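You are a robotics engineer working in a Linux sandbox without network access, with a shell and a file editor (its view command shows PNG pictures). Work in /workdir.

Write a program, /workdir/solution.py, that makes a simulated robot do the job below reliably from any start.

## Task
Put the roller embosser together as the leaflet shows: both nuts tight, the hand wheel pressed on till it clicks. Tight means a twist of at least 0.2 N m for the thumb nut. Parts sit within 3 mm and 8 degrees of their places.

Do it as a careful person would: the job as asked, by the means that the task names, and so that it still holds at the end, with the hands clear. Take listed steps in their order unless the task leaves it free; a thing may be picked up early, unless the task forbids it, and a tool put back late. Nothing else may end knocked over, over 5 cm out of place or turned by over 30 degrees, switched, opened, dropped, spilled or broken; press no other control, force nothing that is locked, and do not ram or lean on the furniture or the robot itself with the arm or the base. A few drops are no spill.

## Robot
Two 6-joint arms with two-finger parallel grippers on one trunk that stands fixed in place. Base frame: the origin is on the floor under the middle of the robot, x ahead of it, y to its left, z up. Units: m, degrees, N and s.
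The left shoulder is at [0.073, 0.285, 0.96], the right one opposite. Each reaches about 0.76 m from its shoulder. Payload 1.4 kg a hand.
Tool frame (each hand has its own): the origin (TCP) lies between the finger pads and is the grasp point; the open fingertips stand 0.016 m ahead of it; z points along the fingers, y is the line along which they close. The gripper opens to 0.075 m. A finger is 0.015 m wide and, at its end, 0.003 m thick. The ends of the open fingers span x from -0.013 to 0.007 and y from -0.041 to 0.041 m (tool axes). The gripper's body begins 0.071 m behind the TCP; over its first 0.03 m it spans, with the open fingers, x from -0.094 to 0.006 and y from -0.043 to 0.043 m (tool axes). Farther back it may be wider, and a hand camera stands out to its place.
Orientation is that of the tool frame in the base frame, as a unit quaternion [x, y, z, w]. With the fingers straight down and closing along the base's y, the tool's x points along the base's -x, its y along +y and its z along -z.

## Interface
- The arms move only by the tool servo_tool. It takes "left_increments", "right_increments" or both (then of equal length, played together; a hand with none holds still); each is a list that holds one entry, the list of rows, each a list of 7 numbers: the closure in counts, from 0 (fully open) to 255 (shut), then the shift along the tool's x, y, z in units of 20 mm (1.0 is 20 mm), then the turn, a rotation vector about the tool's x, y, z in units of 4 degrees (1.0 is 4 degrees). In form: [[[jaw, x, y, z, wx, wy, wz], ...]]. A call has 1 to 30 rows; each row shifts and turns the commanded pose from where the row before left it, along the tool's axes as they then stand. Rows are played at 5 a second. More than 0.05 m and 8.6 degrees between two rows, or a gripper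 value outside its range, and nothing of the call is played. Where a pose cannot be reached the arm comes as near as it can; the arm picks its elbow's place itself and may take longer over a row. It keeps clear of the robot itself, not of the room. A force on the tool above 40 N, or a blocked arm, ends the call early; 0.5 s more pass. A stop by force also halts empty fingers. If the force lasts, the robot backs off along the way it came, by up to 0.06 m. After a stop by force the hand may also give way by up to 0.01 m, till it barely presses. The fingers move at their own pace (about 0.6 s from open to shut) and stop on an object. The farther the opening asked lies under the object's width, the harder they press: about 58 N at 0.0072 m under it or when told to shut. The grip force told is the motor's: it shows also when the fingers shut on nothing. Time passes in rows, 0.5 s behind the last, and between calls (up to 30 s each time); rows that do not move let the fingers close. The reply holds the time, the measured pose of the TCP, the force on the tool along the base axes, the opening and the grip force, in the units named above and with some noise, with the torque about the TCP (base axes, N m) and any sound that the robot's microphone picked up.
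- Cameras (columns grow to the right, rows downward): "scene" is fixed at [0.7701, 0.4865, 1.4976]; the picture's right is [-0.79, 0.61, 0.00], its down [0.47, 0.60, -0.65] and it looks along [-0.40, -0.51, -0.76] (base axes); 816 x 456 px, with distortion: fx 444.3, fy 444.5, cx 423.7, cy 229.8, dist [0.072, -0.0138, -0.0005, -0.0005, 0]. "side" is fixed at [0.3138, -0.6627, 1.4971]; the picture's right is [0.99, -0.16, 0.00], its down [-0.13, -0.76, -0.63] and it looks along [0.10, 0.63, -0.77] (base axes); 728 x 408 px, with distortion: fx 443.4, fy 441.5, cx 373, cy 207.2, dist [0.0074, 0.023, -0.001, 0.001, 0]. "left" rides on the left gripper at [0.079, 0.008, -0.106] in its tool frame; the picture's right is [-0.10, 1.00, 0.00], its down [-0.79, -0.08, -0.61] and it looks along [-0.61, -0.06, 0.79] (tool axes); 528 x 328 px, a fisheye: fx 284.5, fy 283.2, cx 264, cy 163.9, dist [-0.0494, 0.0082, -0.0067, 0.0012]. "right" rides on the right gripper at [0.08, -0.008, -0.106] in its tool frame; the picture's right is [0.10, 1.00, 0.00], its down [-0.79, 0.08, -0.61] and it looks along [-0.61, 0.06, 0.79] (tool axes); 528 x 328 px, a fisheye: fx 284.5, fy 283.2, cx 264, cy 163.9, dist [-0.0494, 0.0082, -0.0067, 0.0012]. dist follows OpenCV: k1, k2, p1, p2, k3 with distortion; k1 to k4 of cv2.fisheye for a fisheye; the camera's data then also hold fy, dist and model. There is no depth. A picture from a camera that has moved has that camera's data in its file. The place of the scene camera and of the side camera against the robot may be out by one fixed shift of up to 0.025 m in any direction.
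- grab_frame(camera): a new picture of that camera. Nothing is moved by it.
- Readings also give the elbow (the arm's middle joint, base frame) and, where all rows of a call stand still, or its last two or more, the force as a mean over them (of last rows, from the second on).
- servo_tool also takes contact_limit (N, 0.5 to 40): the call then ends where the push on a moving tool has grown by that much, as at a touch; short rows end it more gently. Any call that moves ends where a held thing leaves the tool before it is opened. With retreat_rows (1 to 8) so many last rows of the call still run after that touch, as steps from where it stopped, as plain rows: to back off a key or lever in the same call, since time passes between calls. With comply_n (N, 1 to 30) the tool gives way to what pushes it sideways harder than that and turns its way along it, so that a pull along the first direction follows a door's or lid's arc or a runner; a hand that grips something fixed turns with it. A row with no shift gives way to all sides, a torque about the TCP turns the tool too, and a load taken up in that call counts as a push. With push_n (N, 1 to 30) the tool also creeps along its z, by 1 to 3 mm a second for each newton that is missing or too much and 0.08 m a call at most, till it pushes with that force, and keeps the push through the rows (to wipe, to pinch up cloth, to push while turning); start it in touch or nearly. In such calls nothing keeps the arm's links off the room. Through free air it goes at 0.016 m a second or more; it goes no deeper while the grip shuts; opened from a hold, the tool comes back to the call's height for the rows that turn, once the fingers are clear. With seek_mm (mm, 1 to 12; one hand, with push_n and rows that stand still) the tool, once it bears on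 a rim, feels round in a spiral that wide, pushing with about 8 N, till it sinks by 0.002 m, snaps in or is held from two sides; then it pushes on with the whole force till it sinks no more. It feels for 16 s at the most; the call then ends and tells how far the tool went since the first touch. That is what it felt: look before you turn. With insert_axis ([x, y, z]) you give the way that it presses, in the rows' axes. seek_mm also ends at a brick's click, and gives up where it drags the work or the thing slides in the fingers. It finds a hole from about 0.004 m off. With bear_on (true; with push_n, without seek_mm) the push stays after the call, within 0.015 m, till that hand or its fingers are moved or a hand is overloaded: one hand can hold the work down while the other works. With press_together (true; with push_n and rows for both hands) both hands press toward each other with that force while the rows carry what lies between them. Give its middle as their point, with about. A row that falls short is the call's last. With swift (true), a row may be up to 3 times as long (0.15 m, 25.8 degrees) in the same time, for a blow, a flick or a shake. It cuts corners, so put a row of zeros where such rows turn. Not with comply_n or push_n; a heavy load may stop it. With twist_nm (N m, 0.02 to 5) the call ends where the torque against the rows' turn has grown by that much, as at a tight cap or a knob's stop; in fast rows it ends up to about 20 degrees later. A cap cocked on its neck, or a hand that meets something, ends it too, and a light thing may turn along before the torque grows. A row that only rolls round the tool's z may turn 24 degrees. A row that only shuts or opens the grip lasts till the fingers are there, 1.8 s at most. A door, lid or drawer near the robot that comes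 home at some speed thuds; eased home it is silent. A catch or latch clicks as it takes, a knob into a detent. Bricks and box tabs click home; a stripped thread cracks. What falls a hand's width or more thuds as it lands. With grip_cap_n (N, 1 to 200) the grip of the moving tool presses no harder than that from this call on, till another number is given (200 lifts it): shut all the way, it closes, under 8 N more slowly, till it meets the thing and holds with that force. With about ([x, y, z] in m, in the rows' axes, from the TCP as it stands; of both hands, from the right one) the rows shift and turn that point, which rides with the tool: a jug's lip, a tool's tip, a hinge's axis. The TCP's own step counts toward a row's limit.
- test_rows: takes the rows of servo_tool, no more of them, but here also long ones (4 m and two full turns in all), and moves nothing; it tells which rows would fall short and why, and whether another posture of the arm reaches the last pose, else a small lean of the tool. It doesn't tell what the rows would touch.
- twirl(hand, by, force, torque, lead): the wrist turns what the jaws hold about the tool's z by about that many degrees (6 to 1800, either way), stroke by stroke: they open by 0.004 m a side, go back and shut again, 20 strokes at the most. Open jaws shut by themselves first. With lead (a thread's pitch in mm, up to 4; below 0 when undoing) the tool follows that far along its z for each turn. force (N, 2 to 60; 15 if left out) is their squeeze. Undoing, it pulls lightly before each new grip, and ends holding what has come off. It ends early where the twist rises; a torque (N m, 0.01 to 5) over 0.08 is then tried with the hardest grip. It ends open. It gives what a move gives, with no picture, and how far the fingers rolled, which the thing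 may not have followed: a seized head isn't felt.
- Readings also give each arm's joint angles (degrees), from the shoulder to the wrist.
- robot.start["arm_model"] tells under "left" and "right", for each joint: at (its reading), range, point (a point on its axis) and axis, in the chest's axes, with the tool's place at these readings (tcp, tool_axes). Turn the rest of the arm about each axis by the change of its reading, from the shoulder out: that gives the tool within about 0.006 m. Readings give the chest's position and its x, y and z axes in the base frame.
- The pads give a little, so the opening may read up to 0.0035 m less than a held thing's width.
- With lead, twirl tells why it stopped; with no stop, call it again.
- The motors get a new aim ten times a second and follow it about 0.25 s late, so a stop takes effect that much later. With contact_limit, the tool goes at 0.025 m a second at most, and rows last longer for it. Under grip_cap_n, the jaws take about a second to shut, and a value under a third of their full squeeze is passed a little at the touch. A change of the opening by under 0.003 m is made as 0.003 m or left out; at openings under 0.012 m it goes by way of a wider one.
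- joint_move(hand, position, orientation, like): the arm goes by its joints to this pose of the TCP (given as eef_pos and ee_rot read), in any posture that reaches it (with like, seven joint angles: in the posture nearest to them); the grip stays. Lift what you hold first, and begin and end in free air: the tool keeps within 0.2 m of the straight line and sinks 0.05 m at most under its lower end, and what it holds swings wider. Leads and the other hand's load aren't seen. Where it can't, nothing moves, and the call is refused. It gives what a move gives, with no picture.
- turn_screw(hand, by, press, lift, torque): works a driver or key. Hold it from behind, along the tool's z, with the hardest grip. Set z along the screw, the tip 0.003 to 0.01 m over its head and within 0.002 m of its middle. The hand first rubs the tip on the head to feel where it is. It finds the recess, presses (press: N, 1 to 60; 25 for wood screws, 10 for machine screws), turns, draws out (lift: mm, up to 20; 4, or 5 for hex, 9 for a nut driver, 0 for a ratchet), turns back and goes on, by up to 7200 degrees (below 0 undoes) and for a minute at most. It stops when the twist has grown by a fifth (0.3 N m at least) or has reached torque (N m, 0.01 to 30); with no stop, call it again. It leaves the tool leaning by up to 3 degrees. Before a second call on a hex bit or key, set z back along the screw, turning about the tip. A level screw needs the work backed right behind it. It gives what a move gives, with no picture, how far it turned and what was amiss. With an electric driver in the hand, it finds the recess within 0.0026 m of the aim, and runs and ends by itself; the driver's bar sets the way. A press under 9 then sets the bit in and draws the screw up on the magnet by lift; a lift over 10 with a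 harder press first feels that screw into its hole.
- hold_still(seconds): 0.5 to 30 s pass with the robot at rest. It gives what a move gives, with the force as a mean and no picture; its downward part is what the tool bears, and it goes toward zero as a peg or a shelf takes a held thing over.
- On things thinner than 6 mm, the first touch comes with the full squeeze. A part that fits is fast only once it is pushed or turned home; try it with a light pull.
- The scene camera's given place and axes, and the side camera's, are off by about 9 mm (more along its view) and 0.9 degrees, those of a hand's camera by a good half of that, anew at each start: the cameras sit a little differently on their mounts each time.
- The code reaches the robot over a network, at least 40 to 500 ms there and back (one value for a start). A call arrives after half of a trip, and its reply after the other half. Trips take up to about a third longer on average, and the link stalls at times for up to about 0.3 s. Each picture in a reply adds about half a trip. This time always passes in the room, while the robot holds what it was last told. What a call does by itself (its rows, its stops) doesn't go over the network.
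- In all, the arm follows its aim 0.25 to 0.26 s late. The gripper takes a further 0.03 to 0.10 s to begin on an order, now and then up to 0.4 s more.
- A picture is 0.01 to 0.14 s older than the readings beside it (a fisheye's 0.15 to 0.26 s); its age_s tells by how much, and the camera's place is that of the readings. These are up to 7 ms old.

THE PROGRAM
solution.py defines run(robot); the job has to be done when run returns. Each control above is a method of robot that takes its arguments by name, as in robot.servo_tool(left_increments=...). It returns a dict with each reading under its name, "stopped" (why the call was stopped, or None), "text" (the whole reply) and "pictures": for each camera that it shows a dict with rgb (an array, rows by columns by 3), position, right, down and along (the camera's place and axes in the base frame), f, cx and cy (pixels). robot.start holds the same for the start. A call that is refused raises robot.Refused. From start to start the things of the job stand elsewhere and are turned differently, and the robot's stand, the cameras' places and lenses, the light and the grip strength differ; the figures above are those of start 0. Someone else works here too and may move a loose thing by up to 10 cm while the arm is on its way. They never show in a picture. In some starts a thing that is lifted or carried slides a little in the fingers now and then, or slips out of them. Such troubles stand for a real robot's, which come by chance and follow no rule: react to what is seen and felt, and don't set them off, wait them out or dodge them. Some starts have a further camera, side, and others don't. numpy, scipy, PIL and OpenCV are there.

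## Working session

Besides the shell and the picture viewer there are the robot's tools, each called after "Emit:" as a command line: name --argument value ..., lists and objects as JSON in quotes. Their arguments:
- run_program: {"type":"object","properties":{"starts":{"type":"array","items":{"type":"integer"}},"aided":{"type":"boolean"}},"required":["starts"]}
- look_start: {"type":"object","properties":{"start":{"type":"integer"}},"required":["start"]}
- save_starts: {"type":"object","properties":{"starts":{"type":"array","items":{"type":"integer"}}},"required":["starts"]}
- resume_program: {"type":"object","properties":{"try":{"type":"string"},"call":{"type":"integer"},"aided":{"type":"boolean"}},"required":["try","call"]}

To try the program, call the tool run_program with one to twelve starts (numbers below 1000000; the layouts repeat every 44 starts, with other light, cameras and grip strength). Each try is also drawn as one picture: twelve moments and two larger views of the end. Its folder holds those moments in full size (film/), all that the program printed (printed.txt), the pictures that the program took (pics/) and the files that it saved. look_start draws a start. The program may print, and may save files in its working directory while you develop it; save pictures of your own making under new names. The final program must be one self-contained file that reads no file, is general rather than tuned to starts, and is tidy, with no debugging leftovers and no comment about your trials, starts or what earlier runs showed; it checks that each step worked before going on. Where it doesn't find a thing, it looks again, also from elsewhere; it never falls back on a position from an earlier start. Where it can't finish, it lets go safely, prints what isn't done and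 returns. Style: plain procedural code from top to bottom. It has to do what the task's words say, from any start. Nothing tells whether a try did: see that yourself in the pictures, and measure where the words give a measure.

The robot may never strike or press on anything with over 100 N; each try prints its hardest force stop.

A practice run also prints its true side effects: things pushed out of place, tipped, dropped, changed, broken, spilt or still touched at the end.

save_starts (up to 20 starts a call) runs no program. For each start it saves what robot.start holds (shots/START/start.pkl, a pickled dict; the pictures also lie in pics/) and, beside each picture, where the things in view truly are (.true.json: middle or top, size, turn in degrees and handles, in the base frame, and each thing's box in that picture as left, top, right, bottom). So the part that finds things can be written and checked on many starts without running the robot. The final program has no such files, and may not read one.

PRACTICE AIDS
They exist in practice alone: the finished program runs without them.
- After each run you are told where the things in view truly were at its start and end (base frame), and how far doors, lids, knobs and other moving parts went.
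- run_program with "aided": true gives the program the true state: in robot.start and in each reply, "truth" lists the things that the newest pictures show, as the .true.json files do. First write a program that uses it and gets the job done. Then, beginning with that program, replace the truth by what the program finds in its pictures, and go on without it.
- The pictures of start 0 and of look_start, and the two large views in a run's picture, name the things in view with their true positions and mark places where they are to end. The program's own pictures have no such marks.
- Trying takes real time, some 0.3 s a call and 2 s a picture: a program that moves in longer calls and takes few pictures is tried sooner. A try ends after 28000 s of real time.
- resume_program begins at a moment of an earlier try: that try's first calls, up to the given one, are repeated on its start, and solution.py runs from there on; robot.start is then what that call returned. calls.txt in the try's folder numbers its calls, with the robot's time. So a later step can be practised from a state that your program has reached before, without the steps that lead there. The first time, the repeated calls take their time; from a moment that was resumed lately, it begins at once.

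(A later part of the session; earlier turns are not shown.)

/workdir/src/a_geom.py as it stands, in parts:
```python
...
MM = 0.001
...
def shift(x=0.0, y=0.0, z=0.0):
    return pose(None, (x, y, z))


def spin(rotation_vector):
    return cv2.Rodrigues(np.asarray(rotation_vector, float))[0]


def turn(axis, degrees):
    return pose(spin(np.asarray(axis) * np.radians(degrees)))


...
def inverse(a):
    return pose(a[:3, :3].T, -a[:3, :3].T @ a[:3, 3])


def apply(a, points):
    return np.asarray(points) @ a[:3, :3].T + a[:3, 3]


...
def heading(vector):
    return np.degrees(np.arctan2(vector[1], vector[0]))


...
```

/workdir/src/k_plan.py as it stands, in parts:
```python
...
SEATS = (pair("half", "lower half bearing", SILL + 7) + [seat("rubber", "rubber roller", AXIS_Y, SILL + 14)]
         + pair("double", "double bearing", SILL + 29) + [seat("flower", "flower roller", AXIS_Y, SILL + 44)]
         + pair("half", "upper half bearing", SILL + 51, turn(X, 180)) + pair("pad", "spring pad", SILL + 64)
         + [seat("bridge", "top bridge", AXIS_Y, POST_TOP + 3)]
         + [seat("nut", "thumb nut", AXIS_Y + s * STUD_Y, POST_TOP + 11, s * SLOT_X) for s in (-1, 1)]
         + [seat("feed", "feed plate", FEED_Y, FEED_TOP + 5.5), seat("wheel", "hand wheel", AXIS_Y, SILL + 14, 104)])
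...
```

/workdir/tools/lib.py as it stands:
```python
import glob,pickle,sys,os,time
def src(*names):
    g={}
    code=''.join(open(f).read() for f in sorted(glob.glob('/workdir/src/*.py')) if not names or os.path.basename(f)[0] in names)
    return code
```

Emit:
run_program --starts '[881,883,893,894,896,897,902,903,904,913,919,923]'

```text
start 881: the program ran to its end; ended at 1142 s after 627 calls; force stops 0; side effects: none; picture: runs/043_start881/film.png
truly, at the start (base frame, m): embosser frame middle [0.46, 0.102, 0.805], turned -174.0 degrees; half bearing middle [0.47, -0.364, 0.747], turned 41.0 degrees; double bearing middle [0.632, -0.053, 0.764], turned 120.0 degrees; half bearing middle [0.431, -0.282, 0.756], turned -90.0 degrees; spring pad middle [0.414, -0.194, 0.755], turned -49.0 degrees; half bearing middle [0.542, -0.209, 0.756], turned -155.0 degrees; double bearing middle [0.416, -0.341, 0.749], turned -26.0 degrees; half bearing middle [0.497, -0.12, 0.756], turned -90.0 degrees; spring pad middle [0.612, -0.351, 0.746], turned -112.0 degrees; rubber roller middle [0.446, 0.3, 0.764], turned 0.0 degrees; flower roller middle [0.523, 0.31, 0.764], turned 180.0 degrees; top bridge middle [0.645, 0.407, 0.757], turned 36.0 degrees; feed plate middle [0.641, -0.21, 0.762], turned -90.0 degrees; thumb nut middle [0.674, -0.315, 0.754], turned 123.0 degrees; thumb nut middle [0.465, -0.181, 0.754], turned -77.0 degrees; hand wheel middle [0.567, -0.13, 0.773], turned 180.0 degrees
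truly, at the end (base frame, m): embosser frame middle [0.45, 0.046, 0.805], turned 123.0 degrees; half bearing middle [0.48, -0.031, 0.78], turned 123.0 degrees; double bearing middle [0.479, -0.031, 0.802], turned 123.0 degrees; half bearing middle [0.479, -0.031, 0.824], turned -57.0 degrees; spring pad middle [0.479, -0.031, 0.837], turned -57.0 degrees; half bearing middle [0.391, 0.103, 0.78], turned -58.0 degrees; double bearing middle [0.391, 0.103, 0.802], turned 122.0 degrees; half bearing middle [0.391, 0.103, 0.824], turned -57.0 degrees; spring pad middle [0.392, 0.103, 0.837], turned -57.0 degrees; rubber roller middle [0.431, 0.043, 0.787], turned 33.0 degrees; flower roller middle [0.435, 0.036, 0.817], turned 33.0 degrees; top bridge middle [0.435, 0.035, 0.847], turned -57.0 degrees; feed plate middle [0.478, 0.065, 0.802], turned -57.0 degrees; thumb nut middle [0.374, 0.091, 0.855], turned 76.0 degrees; thumb nut middle [0.497, -0.019, 0.855], turned 1.0 degrees; hand wheel middle [0.379, 0.122, 0.787], turned 33.0 degrees

start 883: the program ran to its end; ended at 843 s after 526 calls; force stops 0; side effects: none; picture: runs/043_start883/film.png
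truly, at the start (base frame, m): embosser frame middle [0.493, -0.046, 0.805], turned 129.0 degrees; half bearing middle [0.604, -0.319, 0.756], turned -12.0 degrees; double bearing middle [0.394, -0.444, 0.755], turned -106.0 degrees; half bearing middle [0.441, -0.39, 0.756], turned -90.0 degrees; spring pad middle [0.534, -0.455, 0.746], turned -136.0 degrees; half bearing middle [0.471, -0.327, 0.756], turned -136.0 degrees; double bearing middle [0.599, -0.464, 0.755], turned -27.0 degrees; half bearing middle [0.507, -0.228, 0.756], turned -90.0 degrees; spring pad middle [0.537, -0.347, 0.755], turned -54.0 degrees; rubber roller middle [0.453, 0.192, 0.764], turned 0.0 degrees; flower roller middle [0.529, 0.202, 0.764], turned -180.0 degrees; top bridge middle [0.682, 0.285, 0.752], turned -72.0 degrees; feed plate middle [0.651, -0.317, 0.762], turned -90.0 degrees; thumb nut middle [0.429, -0.277, 0.754], turned -70.0 degrees; thumb nut middle [0.477, -0.459, 0.745], turned -45.0 degrees; hand wheel middle [0.576, -0.238, 0.773], turned -180.0 degrees
truly, at the end (base frame, m): embosser frame middle [0.449, -0.057, 0.805], turned 123.0 degrees; half bearing middle [0.39, 0.001, 0.78], turned 123.0 degrees; double bearing middle [0.479, -0.133, 0.802], turned -57.0 degrees; half bearing middle [0.39, 0.001, 0.824], turned -56.0 degrees; spring pad middle [0.391, 0.001, 0.837], turned -57.0 degrees; half bearing middle [0.479, -0.133, 0.78], turned -57.0 degrees; double bearing middle [0.39, 0.001, 0.802], turned -56.0 degrees; half bearing middle [0.479, -0.133, 0.824], turned -57.0 degrees; spring pad middle [0.479, -0.133, 0.837], turned -57.0 degrees; rubber roller middle [0.43, -0.059, 0.786], turned 34.0 degrees; flower roller middle [0.434, -0.066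, 0.817], turned 34.0 degrees; top bridge middle [0.435, -0.067, 0.847], turned 123.0 degrees; feed plate middle [0.478, -0.037, 0.802], turned -57.0 degrees; thumb nut middle [0.496, -0.121, 0.855], turned -152.0 degrees; thumb nut middle [0.373, -0.011, 0.855], turned 1.0 degrees; hand wheel middle [0.378, 0.019, 0.786], turned 34.0 degrees

start 893: the program ran to its end; ended at 863 s after 564 calls; force stops 0; side effects: none; picture: runs/043_start893/film.png
truly, at the start (base frame, m): embosser frame middle [0.389, -0.023, 0.805], turned 179.0 degrees; half bearing middle [0.436, -0.459, 0.747], turned 30.0 degrees; double bearing middle [0.538, -0.09, 0.764], turned 5.0 degrees; half bearing middle [0.343, -0.386, 0.756], turned -89.0 degrees; spring pad middle [0.434, -0.352, 0.755], turned 81.0 degrees; half bearing middle [0.32, -0.342, 0.756], turned -46.0 degrees; double bearing middle [0.552, -0.462, 0.755], turned -53.0 degrees; half bearing middle [0.407, -0.223, 0.756], turned -89.0 degrees; spring pad middle [0.363, -0.429, 0.753], turned 34.0 degrees; rubber roller middle [0.35, 0.197, 0.764], turned 1.0 degrees; flower roller middle [0.426, 0.207, 0.764], turned -179.0 degrees; top bridge middle [0.58, 0.264, 0.752], turned 94.0 degrees; feed plate middle [0.552, -0.311, 0.762], turned -89.0 degrees; thumb nut middle [0.491, -0.299, 0.754], turned 108.0 degrees; thumb nut middle [0.439, -0.295, 0.754], turned -57.0 degrees; hand wheel middle [0.477, -0.232, 0.773], turned -179.0 degrees
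truly, at the end (base frame, m): embosser frame middle [0.406, -0.049, 0.805], turned 121.0 degrees; half bearing middle [0.433, -0.127, 0.78], turned 121.0 degrees; double bearing middle [0.433, -0.127, 0.802], turned 121.0 degrees; half bearing middle [0.35, 0.01, 0.824], turned -60.0 degrees; spring pad middle [0.433, -0.127, 0.837], turned 121.0 degrees; half bearing middle [0.349, 0.01, 0.78], turned -60.0 degrees; double bearing middle [0.35, 0.01, 0.802], turned -60.0 degrees; half bearing middle [0.433, -0.127, 0.824], turned -59.0 degrees; spring pad middle [0.35, 0.01, 0.837], turned 121.0 degrees; rubber roller middle [0.387, -0.051, 0.786], turned -148.0 degrees; flower roller middle [0.392, -0.059, 0.817], turned 31.0 degrees; top bridge middle [0.391, -0.059, 0.847], turned 122.0 degrees; feed plate middle [0.436, -0.032, 0.802], turned -58.0 degrees; thumb nut middle [0.332, -0.001, 0.855], turned 138.0 degrees; thumb nut middle [0.451, -0.116, 0.855], turned 29.0 degrees; hand wheel middle [0.338, 0.029, 0.786], turned 32.0 degrees

start 894: the program ran to its end; ended at 980 s after 591 calls; force stops 0; side effects: none; picture: runs/043_start894/film.png
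truly, at the start (base frame, m): embosser frame middle [0.359, 0.112, 0.805], turned -159.0 degrees; half bearing middle [0.29, -0.144, 0.756], turned -148.0 degrees; double bearing middle [0.288, -0.006, 0.764], turned 80.0 degrees; half bearing middle [0.292, -0.209, 0.756], turned -93.0 degrees; spring pad middle [0.373, -0.293, 0.746], turned 83.0 degrees; half bearing middle [0.321, -0.304, 0.747], turned 70.0 degrees; double bearing middle [0.438, -0.277, 0.749], turned 137.0 degrees; half bearing middle [0.365, -0.05, 0.756], turned -93.0 degrees; spring pad middle [0.451, -0.19, 0.755], turned -22.0 degrees; rubber roller middle [0.331, 0.373, 0.764], turned -3.0 degrees; flower roller middle [0.408, 0.379, 0.764], turned 177.0 degrees; top bridge middle [0.542, 0.455, 0.759], turned -154.0 degrees; feed plate middle [0.505, -0.146, 0.762], turned -93.0 degrees; thumb nut middle [0.519, -0.291, 0.745], turned 160.0 degrees; thumb nut middle [0.257, -0.306, 0.745], turned 35.0 degrees; hand wheel middle [0.434, -0.063, 0.773], turned 177.0 degrees
truly, at the end (base frame, m): embosser frame middle [0.404, 0.12, 0.805], turned 126.0 degrees; half bearing middle [0.343, 0.175, 0.78], turned -55.0 degrees; double bearing middle [0.437, 0.044, 0.802], turned 126.0 degrees; half bearing middle [0.343, 0.175, 0.824], turned 126.0 degrees; spring pad middle [0.437, 0.045, 0.837], turned 126.0 degrees; half bearing middle [0.437, 0.044, 0.78], turned 126.0 degrees; double bearing middle [0.343, 0.175, 0.802], turned -54.0 degrees; half bearing middle [0.437, 0.045, 0.824], turned -54.0 degrees; spring pad middle [0.344, 0.174, 0.837], turned -54.0 degrees; rubber roller middle [0.386, 0.116, 0.786], turned -144.0 degrees; flower roller middle [0.391, 0.109, 0.817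], turned 36.0 degrees; top bridge middle [0.39, 0.109, 0.847], turned 125.0 degrees; feed plate middle [0.432, 0.14, 0.802], turned -54.0 degrees; thumb nut middle [0.326, 0.162, 0.855], turned 170.0 degrees; thumb nut middle [0.454, 0.057, 0.855], turned -52.0 degrees; hand wheel middle [0.33, 0.193, 0.786], turned 36.0 degrees

start 896: the program ran to its end; ended at 1121 s after 616 calls; force stops 0; side effects: none; picture: runs/043_start896/film.png
truly, at the start (base frame, m): embosser frame middle [0.353, 0.041, 0.805], turned 140.0 degrees; half bearing middle [0.306, -0.184, 0.756], turned -90.0 degrees; double bearing middle [0.185, -0.004, 0.76], turned -119.0 degrees; half bearing middle [0.24, -0.292, 0.756], turned -90.0 degrees; spring pad middle [0.373, -0.297, 0.755], turned 41.0 degrees; half bearing middle [0.339, -0.347, 0.747], turned 66.0 degrees; double bearing middle [0.36, -0.194, 0.764], turned -21.0 degrees; half bearing middle [0.306, -0.13, 0.756], turned -90.0 degrees; spring pad middle [0.43, -0.356, 0.746], turned 179.0 degrees; rubber roller middle [0.254, 0.29, 0.764], turned 0.0 degrees; flower roller middle [0.331, 0.3, 0.764], turned -180.0 degrees; top bridge middle [0.43, 0.389, 0.758], turned -76.0 degrees; feed plate middle [0.45, -0.22, 0.762], turned -90.0 degrees; thumb nut middle [0.289, -0.224, 0.754], turned 175.0 degrees; thumb nut middle [0.23, -0.362, 0.745], turned -121.0 degrees; hand wheel middle [0.376, -0.14, 0.773], turned -180.0 degrees
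truly, at the end (base frame, m): embosser frame middle [0.399, 0.036, 0.805], turned 114.0 degrees; half bearing middle [0.416, -0.044, 0.78], turned -66.0 degrees; double bearing middle [0.351, 0.103, 0.802], turned 113.0 degrees; half bearing middle [0.351, 0.103, 0.824], turned 114.0 degrees; spring pad middle [0.415, -0.044, 0.837], turned 113.0 degrees; half bearing middle [0.351, 0.103, 0.78], turned 112.0 degrees; double bearing middle [0.416, -0.044, 0.802], turned -66.0 degrees; half bearing middle [0.415, -0.044, 0.824], turned -66.0 degrees; spring pad middle [0.351, 0.103, 0.837], turned -66.0 degrees; rubber roller middle [0.38, 0.037, 0.786], turned 24.0 degrees; flower roller middle [0.383, 0.028, 0.817], turned 24.0 degrees; top bridge middle [0.383, 0.03, 0.847], turned -66.0 degrees; feed plate middle [0.431, 0.05, 0.802], turned -66.0 degrees; thumb nut middle [0.434, -0.036, 0.855], turned -89.0 degrees; thumb nut middle [0.332, 0.094, 0.855], turned -17.0 degrees; hand wheel middle [0.342, 0.123, 0.786], turned -156.0 degrees

start 897: the program ran to its end; ended at 791 s after 515 calls; force stops 0; side effects: none; picture: runs/043_start897/film.png
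truly, at the start (base frame, m): embosser frame middle [0.44, -0.036, 0.805], turned 0.0 degrees; half bearing middle [0.341, -0.327, 0.756], turned 107.0 degrees; double bearing middle [0.271, 0.049, 0.764], turned 36.0 degrees; half bearing middle [0.272, -0.322, 0.756], turned -92.0 degrees; spring pad middle [0.335, -0.226, 0.755], turned 155.0 degrees; half bearing middle [0.27, -0.235, 0.756], turned -62.0 degrees; double bearing middle [0.352, -0.411, 0.755], turned 56.0 degrees; half bearing middle [0.344, -0.162, 0.756], turned -92.0 degrees; spring pad middle [0.258, -0.41, 0.746], turned -26.0 degrees; rubber roller middle [0.307, 0.26, 0.764], turned -2.0 degrees; flower roller middle [0.384, 0.267, 0.764], turned 178.0 degrees; top bridge middle [0.521, 0.324, 0.759], turned -63.0 degrees; feed plate middle [0.485, -0.257, 0.762], turned -92.0 degrees; thumb nut middle [0.5, -0.394, 0.745], turned 54.0 degrees; thumb nut middle [0.407, -0.258, 0.754], turned -157.0 degrees; hand wheel middle [0.413, -0.175, 0.773], turned 178.0 degrees
truly, at the end (base frame, m): embosser frame middle [0.429, 0.004, 0.805], turned 120.0 degrees; half bearing middle [0.454, -0.075, 0.78], turned 120.0 degrees; double bearing middle [0.373, 0.064, 0.802], turned 119.0 degrees; half bearing middle [0.373, 0.064, 0.824], turned -60.0 degrees; spring pad middle [0.454, -0.074, 0.837], turned 120.0 degrees; half bearing middle [0.373, 0.064, 0.78], turned -61.0 degrees; double bearing middle [0.454, -0.075, 0.802], turned 120.0 degrees; half bearing middle [0.454, -0.075, 0.824], turned -60.0 degrees; spring pad middle [0.373, 0.064, 0.837], turned 120.0 degrees; rubber roller middle [0.41, 0.002, 0.786], turned -149.0 degrees; flower roller middle [0.414, -0.005, 0.817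], turned 31.0 degrees; top bridge middle [0.413, -0.005, 0.847], turned -60.0 degrees; feed plate middle [0.459, 0.021, 0.802], turned -60.0 degrees; thumb nut middle [0.355, 0.053, 0.855], turned 139.0 degrees; thumb nut middle [0.472, -0.064, 0.855], turned 110.0 degrees; hand wheel middle [0.361, 0.083, 0.786], turned 31.0 degrees

start 902: the program ran to its end; ended at 907 s after 532 calls; force stops 0; side effects: none; picture: runs/043_start902/film.png
truly, at the start (base frame, m): embosser frame middle [0.344, 0.103, 0.805], turned 26.0 degrees; half bearing middle [0.441, -0.265, 0.747], turned 76.0 degrees; double bearing middle [0.498, 0.193, 0.764], turned -132.0 degrees; half bearing middle [0.29, -0.192, 0.756], turned -90.0 degrees; spring pad middle [0.309, -0.121, 0.755], turned 18.0 degrees; half bearing middle [0.373, -0.245, 0.749], turned 145.0 degrees; double bearing middle [0.497, -0.262, 0.749], turned 63.0 degrees; half bearing middle [0.356, -0.03, 0.756], turned -90.0 degrees; spring pad middle [0.325, -0.246, 0.746], turned 77.0 degrees; rubber roller middle [0.304, 0.39, 0.764], turned 0.0 degrees; flower roller middle [0.381, 0.4, 0.764], turned -180.0 degrees; top bridge middle [0.499, 0.445, 0.759], turned -113.0 degrees; feed plate middle [0.5, -0.12, 0.762], turned -90.0 degrees; thumb nut middle [0.403, -0.177, 0.754], turned -101.0 degrees; thumb nut middle [0.381, -0.126, 0.754], turned 4.0 degrees; hand wheel middle [0.426, -0.04, 0.773], turned -180.0 degrees
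truly, at the end (base frame, m): embosser frame middle [0.404, 0.134, 0.805], turned 120.0 degrees; half bearing middle [0.43, 0.056, 0.78], turned 121.0 degrees; double bearing middle [0.43, 0.056, 0.802], turned -60.0 degrees; half bearing middle [0.348, 0.195, 0.824], turned 120.0 degrees; spring pad middle [0.43, 0.057, 0.837], turned 120.0 degrees; half bearing middle [0.348, 0.195, 0.78], turned -60.0 degrees; double bearing middle [0.348, 0.195, 0.802], turned 120.0 degrees; half bearing middle [0.43, 0.056, 0.824], turned -60.0 degrees; spring pad middle [0.348, 0.195, 0.837], turned 120.0 degrees; rubber roller middle [0.385, 0.132, 0.786], turned -149.0 degrees; flower roller middle [0.388, 0.127, 0.817], turned 31.0 degrees; top bridge middle [0.389, 0.126, 0.847], turned 120.0 degrees; feed plate middle [0.433, 0.152, 0.802], turned -59.0 degrees; thumb nut middle [0.33, 0.184, 0.855], turned 163.0 degrees; thumb nut middle [0.448, 0.067, 0.855], turned 70.0 degrees; hand wheel middle [0.337, 0.214, 0.786], turned 31.0 degrees

start 903: the program ran to its end; ended at 887 s after 511 calls; force stops 0; side effects: none; picture: runs/043_start903/film.png
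truly, at the start (base frame, m): embosser frame middle [0.405, 0.052, 0.805], turned -100.0 degrees; half bearing middle [0.49, -0.224, 0.756], turned 169.0 degrees; double bearing middle [0.585, -0.016, 0.764], turned 32.0 degrees; half bearing middle [0.34, -0.242, 0.756], turned -90.0 degrees; spring pad middle [0.34, -0.134, 0.755], turned -90.0 degrees; half bearing middle [0.476, -0.173, 0.756], turned -150.0 degrees; double bearing middle [0.411, -0.283, 0.76], turned -14.0 degrees; half bearing middle [0.406, -0.08, 0.756], turned -90.0 degrees; spring pad middle [0.387, -0.218, 0.755], turned -72.0 degrees; rubber roller middle [0.354, 0.341, 0.764], turned 0.0 degrees; flower roller middle [0.431, 0.35, 0.764], turned -180.0 degrees; top bridge middle [0.55, 0.441, 0.758], turned 44.0 degrees; feed plate middle [0.55, -0.17, 0.762], turned -90.0 degrees; thumb nut middle [0.506, -0.284, 0.752], turned -163.0 degrees; thumb nut middle [0.352, -0.293, 0.745], turned -67.0 degrees; hand wheel middle [0.476, -0.09, 0.773], turned -180.0 degrees
truly, at the end (base frame, m): embosser frame middle [0.401, 0.084, 0.805], turned 125.0 degrees; half bearing middle [0.433, 0.008, 0.78], turned 125.0 degrees; double bearing middle [0.34, 0.14, 0.802], turned 125.0 degrees; half bearing middle [0.432, 0.008, 0.824], turned -55.0 degrees; spring pad middle [0.341, 0.139, 0.837], turned -55.0 degrees; half bearing middle [0.34, 0.14, 0.78], turned -55.0 degrees; double bearing middle [0.433, 0.008, 0.802], turned 125.0 degrees; half bearing middle [0.34, 0.139, 0.824], turned -56.0 degrees; spring pad middle [0.432, 0.008, 0.837], turned -55.0 degrees; rubber roller middle [0.382, 0.08, 0.786], turned -145.0 degrees; flower roller middle [0.386, 0.074, 0.817], turned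 35.0 degrees; top bridge middle [0.386, 0.073, 0.847], turned -55.0 degrees; feed plate middle [0.429, 0.103, 0.802], turned -55.0 degrees; thumb nut middle [0.323, 0.127, 0.855], turned -39.0 degrees; thumb nut middle [0.449, 0.02, 0.855], turned 141.0 degrees; hand wheel middle [0.328, 0.158, 0.786], turned 35.0 degrees

start 904: the program ran to its end; ended at 864 s after 502 calls; force stops 0; side effects: none; picture: runs/043_start904/film.png
truly, at the start (base frame, m): embosser frame middle [0.494, -0.027, 0.805], turned 141.0 degrees; half bearing middle [0.347, -0.447, 0.749], turned 110.0 degrees; double bearing middle [0.301, -0.031, 0.76], turned -92.0 degrees; half bearing middle [0.342, -0.387, 0.756], turned -90.0 degrees; spring pad middle [0.428, -0.384, 0.755], turned -139.0 degrees; half bearing middle [0.342, -0.333, 0.756], turned -90.0 degrees; double bearing middle [0.478, -0.431, 0.76], turned 6.0 degrees; half bearing middle [0.408, -0.225, 0.756], turned -90.0 degrees; spring pad middle [0.47, -0.319, 0.755], turned -18.0 degrees; rubber roller middle [0.357, 0.196, 0.764], turned 0.0 degrees; flower roller middle [0.434, 0.205, 0.764], turned 180.0 degrees; top bridge middle [0.574, 0.27, 0.758], turned 168.0 degrees; feed plate middle [0.552, -0.315, 0.762], turned -90.0 degrees; thumb nut middle [0.496, -0.368, 0.754], turned -121.0 degrees; thumb nut middle [0.398, -0.458, 0.745], turned 66.0 degrees; hand wheel middle [0.478, -0.235, 0.773], turned 180.0 degrees
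truly, at the end (base frame, m): embosser frame middle [0.417, -0.043, 0.805], turned 124.0 degrees; half bearing middle [0.358, 0.015, 0.78], turned -57.0 degrees; double bearing middle [0.358, 0.015, 0.802], turned -56.0 degrees; half bearing middle [0.447, -0.119, 0.824], turned -56.0 degrees; spring pad middle [0.447, -0.119, 0.837], turned -57.0 degrees; half bearing middle [0.447, -0.119, 0.78], turned -56.0 degrees; double bearing middle [0.447, -0.119, 0.802], turned 124.0 degrees; half bearing middle [0.358, 0.014, 0.824], turned -57.0 degrees; spring pad middle [0.359, 0.014, 0.837], turned -56.0 degrees; rubber roller middle [0.398, -0.046, 0.786], turned 34.0 degrees; flower roller middle [0.403, -0.053, 0.817], turned 34.0 degrees; top bridge middle [0.403, -0.052, 0.847], turned 123.0 degrees; feed plate middle [0.446, -0.024, 0.802], turned -56.0 degrees; thumb nut middle [0.341, 0.003, 0.855], turned -88.0 degrees; thumb nut middle [0.464, -0.107, 0.855], turned 28.0 degrees; hand wheel middle [0.346, 0.033, 0.786], turned 34.0 degrees

start 913: the program ran to its end; ended at 863 s after 511 calls; force stops 0; side effects: none; picture: runs/043_start913/film.png
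truly, at the start (base frame, m): embosser frame middle [0.351, 0.02, 0.805], turned 35.0 degrees; half bearing middle [0.456, -0.362, 0.752], turned -93.0 degrees; double bearing middle [0.553, -0.149, 0.764], turned 114.0 degrees; half bearing middle [0.304, -0.313, 0.756], turned -91.0 degrees; spring pad middle [0.267, -0.396, 0.746], turned 94.0 degrees; half bearing middle [0.319, -0.393, 0.747], turned -108.0 degrees; double bearing middle [0.414, -0.374, 0.749], turned 2.0 degrees; half bearing middle [0.372, -0.152, 0.756], turned -91.0 degrees; spring pad middle [0.311, -0.273, 0.755], turned 100.0 degrees; rubber roller middle [0.327, 0.269, 0.764], turned -1.0 degrees; flower roller middle [0.403, 0.278, 0.764], turned 179.0 degrees; top bridge middle [0.56, 0.344, 0.752], turned -144.0 degrees; feed plate middle [0.515, -0.244, 0.762], turned -91.0 degrees; thumb nut middle [0.357, -0.271, 0.754], turned 17.0 degrees; thumb nut middle [0.525, -0.399, 0.745], turned 159.0 degrees; hand wheel middle [0.442, -0.163, 0.773], turned 179.0 degrees
truly, at the end (base frame, m): embosser frame middle [0.403, 0.013, 0.805], turned 121.0 degrees; half bearing middle [0.347, 0.074, 0.78], turned -59.0 degrees; double bearing middle [0.429, -0.065, 0.802], turned 121.0 degrees; half bearing middle [0.429, -0.065, 0.824], turned -59.0 degrees; spring pad middle [0.347, 0.073, 0.837], turned 121.0 degrees; half bearing middle [0.429, -0.065, 0.78], turned -59.0 degrees; double bearing middle [0.346, 0.073, 0.802], turned -60.0 degrees; half bearing middle [0.347, 0.073, 0.824], turned -60.0 degrees; spring pad middle [0.429, -0.064, 0.837], turned 121.0 degrees; rubber roller middle [0.384, 0.011, 0.786], turned -149.0 degrees; flower roller middle [0.387, 0.005,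 0.817], turned 31.0 degrees; top bridge middle [0.388, 0.004, 0.847], turned 121.0 degrees; feed plate middle [0.432, 0.032, 0.802], turned -59.0 degrees; thumb nut middle [0.447, -0.054, 0.855], turned 106.0 degrees; thumb nut middle [0.329, 0.062, 0.855], turned -146.0 degrees; hand wheel middle [0.335, 0.093, 0.786], turned 31.0 degrees

start 919: the program ran to its end; ended at 1216 s after 694 calls; force stops 0; side effects: none; picture: runs/043_start919/film.png
truly, at the start (base frame, m): embosser frame middle [0.535, 0.085, 0.805], turned -124.0 degrees; half bearing middle [0.607, -0.277, 0.756], turned 176.0 degrees; double bearing middle [0.386, -0.023, 0.76], turned 122.0 degrees; half bearing middle [0.44, -0.242, 0.756], turned -90.0 degrees; spring pad middle [0.446, -0.155, 0.755], turned 83.0 degrees; half bearing middle [0.577, -0.141, 0.756], turned -132.0 degrees; double bearing middle [0.557, -0.311, 0.749], turned 119.0 degrees; half bearing middle [0.506, -0.08, 0.756], turned -90.0 degrees; spring pad middle [0.486, -0.193, 0.755], turned 95.0 degrees; rubber roller middle [0.454, 0.34, 0.764], turned 0.0 degrees; flower roller middle [0.531, 0.35, 0.764], turned -180.0 degrees; top bridge middle [0.672, 0.385, 0.752], turned 1.0 degrees; feed plate middle [0.65, -0.17, 0.762], turned -90.0 degrees; thumb nut middle [0.413, -0.299, 0.745], turned -73.0 degrees; thumb nut middle [0.501, -0.299, 0.745], turned 159.0 degrees; hand wheel middle [0.576, -0.09, 0.773], turned -180.0 degrees
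truly, at the end (base frame, m): embosser frame middle [0.455, 0.089, 0.805], turned 124.0 degrees; half bearing middle [0.396, 0.146, 0.78], turned 124.0 degrees; double bearing middle [0.486, 0.013, 0.802], turned 124.0 degrees; half bearing middle [0.486, 0.013, 0.824], turned -56.0 degrees; spring pad middle [0.395, 0.145, 0.837], turned 124.0 degrees; half bearing middle [0.486, 0.013, 0.78], turned -56.0 degrees; double bearing middle [0.395, 0.146, 0.802], turned 123.0 degrees; half bearing middle [0.395, 0.146, 0.824], turned -57.0 degrees; spring pad middle [0.486, 0.013, 0.837], turned 124.0 degrees; rubber roller middle [0.436, 0.086, 0.786], turned -146.0 degrees; flower roller middle [0.441, 0.079, 0.817], turned -146.0 degrees; top bridge middle [0.44, 0.078, 0.847], turned -56.0 degrees; feed plate middle [0.484, 0.108, 0.802], turned 125.0 degrees; thumb nut middle [0.503, 0.025, 0.855], turned -29.0 degrees; thumb nut middle [0.378, 0.134, 0.855], turned 21.0 degrees; hand wheel middle [0.383, 0.164, 0.786], turned 34.0 degrees

start 923: the program ran to its end; ended at 796 s after 508 calls; force stops 0; side effects: none; picture: runs/043_start923/film.png
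truly, at the start (base frame, m): embosser frame middle [0.388, -0.015, 0.805], turned 83.0 degrees; half bearing middle [0.403, -0.266, 0.756], turned -4.0 degrees; double bearing middle [0.61, -0.152, 0.76], turned -103.0 degrees; half bearing middle [0.34, -0.342, 0.756], turned -90.0 degrees; spring pad middle [0.34, -0.234, 0.755], turned -90.0 degrees; half bearing middle [0.395, -0.347, 0.756], turned -28.0 degrees; double bearing middle [0.431, -0.393, 0.755], turned -80.0 degrees; half bearing middle [0.406, -0.18, 0.756], turned -90.0 degrees; spring pad middle [0.515, -0.411, 0.746], turned 46.0 degrees; rubber roller middle [0.354, 0.24, 0.764], turned 0.0 degrees; flower roller middle [0.431, 0.25, 0.764], turned -180.0 degrees; top bridge middle [0.554, 0.333, 0.759], turned 40.0 degrees; feed plate middle [0.55, -0.27, 0.762], turned -90.0 degrees; thumb nut middle [0.48, -0.265, 0.754], turned 90.0 degrees; thumb nut middle [0.498, -0.327, 0.754], turned -71.0 degrees; hand wheel middle [0.476, -0.19, 0.773], turned -180.0 degrees
truly, at the end (base frame, m): embosser frame middle [0.41, -0.013, 0.805], turned 120.0 degrees; half bearing middle [0.355, 0.048, 0.78], turned -61.0 degrees; double bearing middle [0.355, 0.048, 0.802], turned -61.0 degrees; half bearing middle [0.435, -0.091, 0.824], turned -60.0 degrees; spring pad middle [0.435, -0.09, 0.837], turned -60.0 degrees; half bearing middle [0.435, -0.091, 0.78], turned -60.0 degrees; double bearing middle [0.435, -0.091, 0.802], turned -60.0 degrees; half bearing middle [0.355, 0.048, 0.824], turned -61.0 degrees; spring pad middle [0.356, 0.048, 0.837], turned 120.0 degrees; rubber roller middle [0.391, -0.014, 0.786], turned -150.0 degrees; flower roller middle [0.394, -0.02, 0.817],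 turned 30.0 degrees; top bridge middle [0.395, -0.022, 0.847], turned -60.0 degrees; feed plate middle [0.441, 0.004, 0.802], turned -60.0 degrees; thumb nut middle [0.337, 0.038, 0.855], turned 108.0 degrees; thumb nut middle [0.453, -0.08, 0.855], turned -107.0 degrees; hand wheel middle [0.344, 0.068, 0.786], turned 30.0 degrees
```

```bash
cd /workdir; cp solution.py scratch/solution_043.py; for d in runs/043_start*; do echo "$d: printed=[$(cat $d/printed.txt | head -3)]"; done; ls runs/043_start881 runs/043_start881/film; ls runs/043_start881/pics | tail -5; tail -5 runs/043_start881/calls.txt
```

```text
runs/043_start881: printed=[]
runs/043_start883: printed=[]
runs/043_start893: printed=[]
runs/043_start894: printed=[]
runs/043_start896: printed=[]
runs/043_start897: printed=[]
runs/043_start902: printed=[]
runs/043_start903: printed=[]
runs/043_start904: printed=[]
runs/043_start913: printed=[]
runs/043_start919: printed=[]
runs/043_start923: printed=[]
runs/043_start881:
calls.txt
film
film.png
pics
printed.txt
solution.py

runs/043_start881/film:
00_0s.png
01_36s.png
02_92s.png
03_133s.png
04_192s.png
05_268s.png
06_413s.png
07_565s.png
08_740s.png
09_864s.png
10_1014s.png
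11_1142s.png
660_right.png
670_right.json
670_right.png
675_left.json
675_left.png
623 1127.5 s servo_tool
624 1133.3 s servo_tool
625 1134.6 s servo_tool
626 1136.5 s servo_tool
627 1142.2 s servo_tool
```

View /workdir/runs/043_start919/film.png

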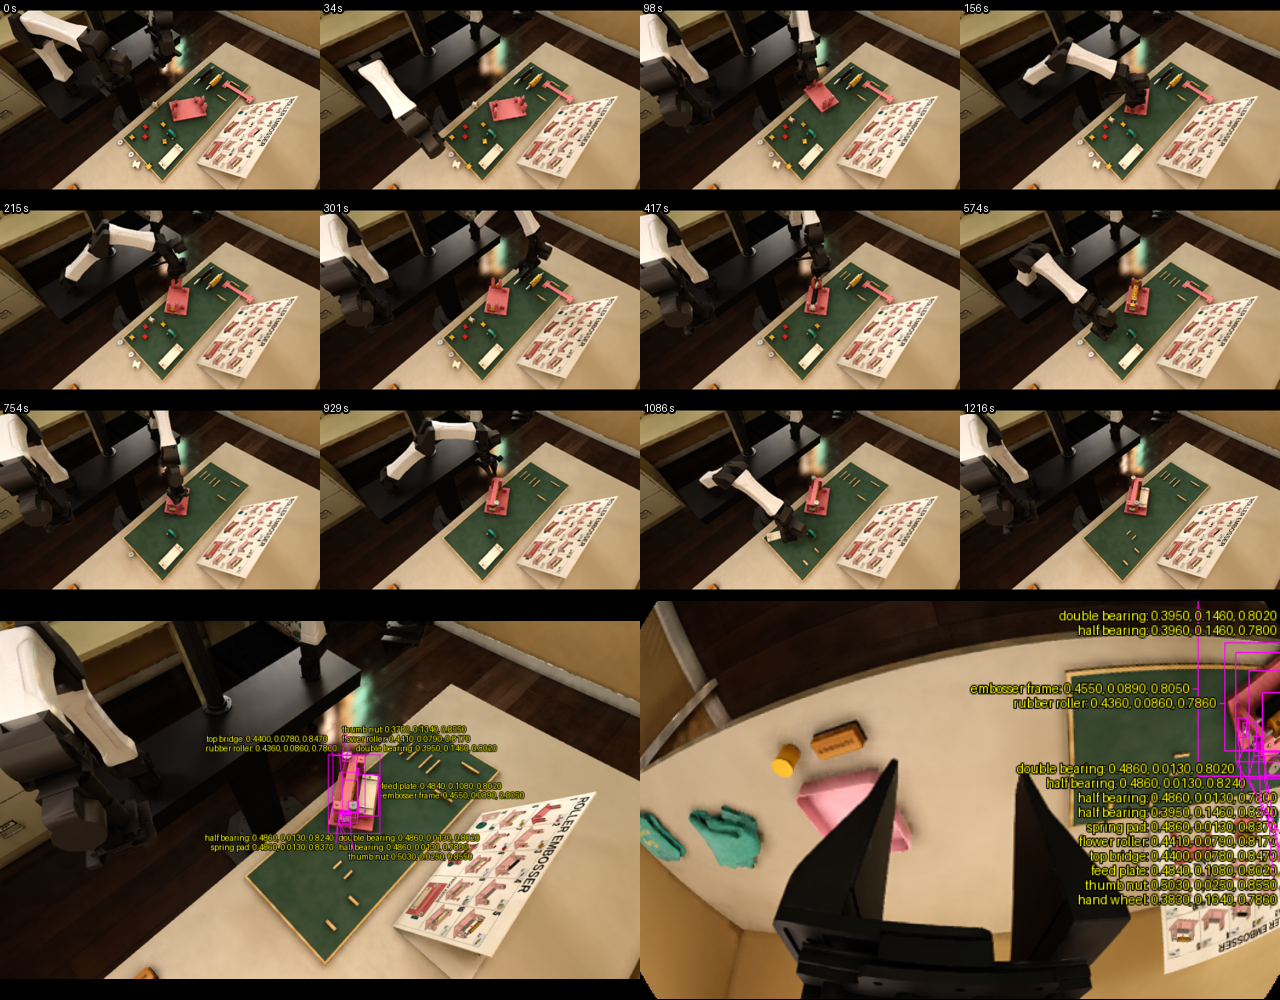

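```bash
cd /workdir; cat > scratch/m43.py <<'EOF'
import numpy as np,sys
sys.path.insert(0,'/workdir/tools')
from lib import src
exec(src('a','b','c','d','e','f','g','h','j','k'))
K=['frame','half','double','half','pad','half','double','half','pad','rubber','flower','bridge','feed','nut','nut','wheel']
D={881:"450 46 805 123;480 -31 780 123;479 -31 802 123;479 -31 824 -57;479 -31 837 -57;391 103 780 -58;391 103 802 122;391 103 824 -57;392 103 837 -57;431 43 787 33;435 36 817 33;435 35 847 -57;478 65 802 -57;374 91 855 76;497 -19 855 1;379 122 787 33",
883:"449 -57 805 123;390 1 780 123;479 -133 802 -57;390 1 824 -56;391 1 837 -57;479 -133 780 -57;390 1 802 -56;479 -133 824 -57;479 -133 837 -57;430 -59 786 34;434 -66 817 34;435 -67 847 123;478 -37 802 -57;496 -121 855 0;373 -11 855 1;378 19 786 34",
893:"406 -49 805 121;433 -127 780 121;433 -127 802 121;350 10 824 -60;433 -127 837 121;349 10 780 -60;350 10 802 -60;433 -127 824 -59;350 10 837 121;387 -51 786 -148;392 -59 817 31;391 -59 847 122;436 -32 802 -58;332 -1 855 0;451 -116 855 0;338 29 786 32",
894:"404 120 805 126;343 175 780 -55;437 44 802 126;343 175 824 126;437 45 837 126;437 44 780 126;343 175 802 -54;437 45 824 -54;344 174 837 -54;386 116 786 -144;391 109 817 36;390 109 847 125;432 140 802 -54;326 162 855 0;454 57 855 0;330 193 786 36",
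896:"399 36 805 114;416 -44 780 -66;351 103 802 113;351 103 824 114;415 -44 837 113;351 103 780 112;416 -44 802 -66;415 -44 824 -66;351 103 837 -66;380 37 786 24;383 28 817 24;383 30 847 -66;431 50 802 -66;434 -36 855 0;332 94 855 0;342 123 786 -156",
897:"429 4 805 120;454 -75 780 120;373 64 802 119;373 64 824 -60;454 -74 837 120;373 64 780 -61;454 -75 802 120;454 -75 824 -60;373 64 837 120;410 2 786 -149;414 -5 817 31;413 -5 847 -60;459 21 802 -60;355 53 855 0;472 -64 855 0;361 83 786 31",
902:"404 134 805 120;430 56 780 121;430 56 802 -60;348 195 824 120;430 57 837 120;348 195 780 -60;348 195 802 120;430 56 824 -60;348 195 837 120;385 132 786 -149;388 127 817 31;389 126 847 120;433 152 802 -59;330 184 855 0;448 67 855 0;337 214 786 31",
903:"401 84 805 125;433 8 780 125;340 140 802 125;432 8 824 -55;341 139 837 -55;340 140 780 -55;433 8 802 125;340 139 824 -56;432 8 837 -55;382 80 786 -145;386 74 817 35;386 73 847 -55;429 103 802 -55;323 127 855 0;449 20 855 0;328 158 786 35",
904:"417 -43 805 124;358 15 780 -57;358 15 802 -56;447 -119 824 -56;447 -119 837 -57;447 -119 780 -56;447 -119 802 124;358 14 824 -57;359 14 837 -56;398 -46 786 34;403 -53 817 34;403 -52 847 123;446 -24 802 -56;341 3 855 0;464 -107 855 0;346 33 786 34",
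913:"403 13 805 121;347 74 780 -59;429 -65 802 121;429 -65 824 -59;347 73 837 121;429 -65 780 -59;346 73 802 -60;347 73 824 -60;429 -64 837 121;384 11 786 -149;387 5 817 31;388 4 847 121;432 32 802 -59;447 -54 855 0;329 62 855 0;335 93 786 31",
919:"455 89 805 124;396 146 780 124;486 13 802 124;486 13 824 -56;395 145 837 124;486 13 780 -56;395 146 802 123;395 146 824 -57;486 13 837 124;436 86 786 -146;441 79 817 -146;440 78 847 -56;484 108 802 125;503 25 855 0;378 134 855 0;383 164 786 34",
923:"410 -13 805 120;355 48 780 -61;355 48 802 -61;435 -91 824 -60;435 -90 837 -60;435 -91 780 -60;435 -91 802 -60;355 48 824 -61;356 48 837 120;391 -14 786 -150;394 -20 817 30;395 -22 847 -60;441 4 802 -60;337 38 855 0;453 -80 855 0;344 68 786 30"}
np.set_printoptions(suppress=True,precision=1,linewidth=200)
for s,t in D.items():
    A=np.array([r.split() for r in t.split(';')],float);d=[]
    sl=A[1:9,:2];u=spin(np.radians(A[0,3])*Z)[:2,0];side=np.sign((sl-A[0,:2])@u);yaw=heading((sl*side[:,None]).sum(0))
    F=shift(*A[0,:2]*MM,.749)@turn(Z,yaw);out={}
    for k,a in zip(K[1:],A[1:]):
        p=apply(inverse(F),a[:3]*MM)
        e=min((p-q['pose'][:3,3]-(9.5*MM*X if k=='rubber' else 0) for q in SEATS if q['kind']==k),key=np.linalg.norm)*1000
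        ang=0 if k=='nut' else abs((a[3]-yaw-(90 if k in('rubber','flower','wheel') else 0)+90)%180-90)
        out[k]=max(out.get(k,(0,0)),(round(np.linalg.norm(e),1),round(ang)))
    print(s,' '.join('%s %.1f/%d'%(k,*v) for k,v in out.items()))
EOF
python scratch/m43.py
```

```text
881 half 0.9/0 double 0.6/0 pad 0.6/0 rubber 1.6/0 flower 0.5/0 bridge 1.4/0 feed 1.0/0 nut 0.7/0 wheel 1.5/0
883 half 1.0/1 double 1.0/0 pad 1.2/1 rubber 1.3/0 flower 0.8/0 bridge 0.7/1 feed 1.1/1 nut 0.8/0 wheel 1.8/0
893 half 0.7/0 double 0.7/0 pad 0.7/0 rubber 1.7/1 flower 1.3/0 bridge 0.9/1 feed 1.2/1 nut 0.6/0 wheel 2.3/1
894 half 1.0/0 double 1.0/0 pad 1.2/0 rubber 2.5/0 flower 1.4/0 bridge 0.8/1 feed 0.5/0 nut 0.4/0 wheel 1.8/0
896 half 0.9/0 double 0.9/0 pad 0.8/0 rubber 1.5/0 flower 1.0/0 bridge 1.0/0 feed 0.7/0 nut 0.5/0 wheel 1.8/0
897 half 1.1/0 double 1.1/0 pad 0.6/0 rubber 1.9/1 flower 0.2/1 bridge 0.9/0 feed 0.7/0 nut 0.8/0 wheel 2.3/1
902 half 1.1/1 double 1.1/1 pad 1.1/1 rubber 1.9/0 flower 2.1/0 bridge 0.9/1 feed 1.0/0 nut 0.7/0 wheel 1.5/0
903 half 0.9/1 double 0.9/0 pad 0.8/0 rubber 2.1/0 flower 0.7/0 bridge 1.2/0 feed 1.0/0 nut 1.0/0 wheel 1.8/0
904 half 1.1/1 double 1.1/0 pad 0.9/0 rubber 1.8/0 flower 0.7/0 bridge 0.9/1 feed 0.6/0 nut 0.8/0 wheel 1.8/0
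913 half 1.2/0 double 1.0/1 pad 0.7/0 rubber 1.8/0 flower 1.4/0 bridge 0.1/0 feed 1.6/0 nut 0.1/0 wheel 1.1/0
919 half 1.0/0 double 0.9/1 pad 0.4/0 rubber 1.6/0 flower 0.5/0 bridge 1.3/0 feed 0.9/1 nut 0.7/0 wheel 1.8/0
923 half 0.4/1 double 0.4/1 pad 1.1/0 rubber 1.4/0 flower 1.9/0 bridge 0.3/0 feed 1.2/0 nut 0.9/0 wheel 1.5/0
```

```bash
cd /workdir; cp scratch/sol_stub.py solution.py; cat solution.py
```

```text
import sys; sys.path.insert(0,'/workdir/tools')
from live import *
```

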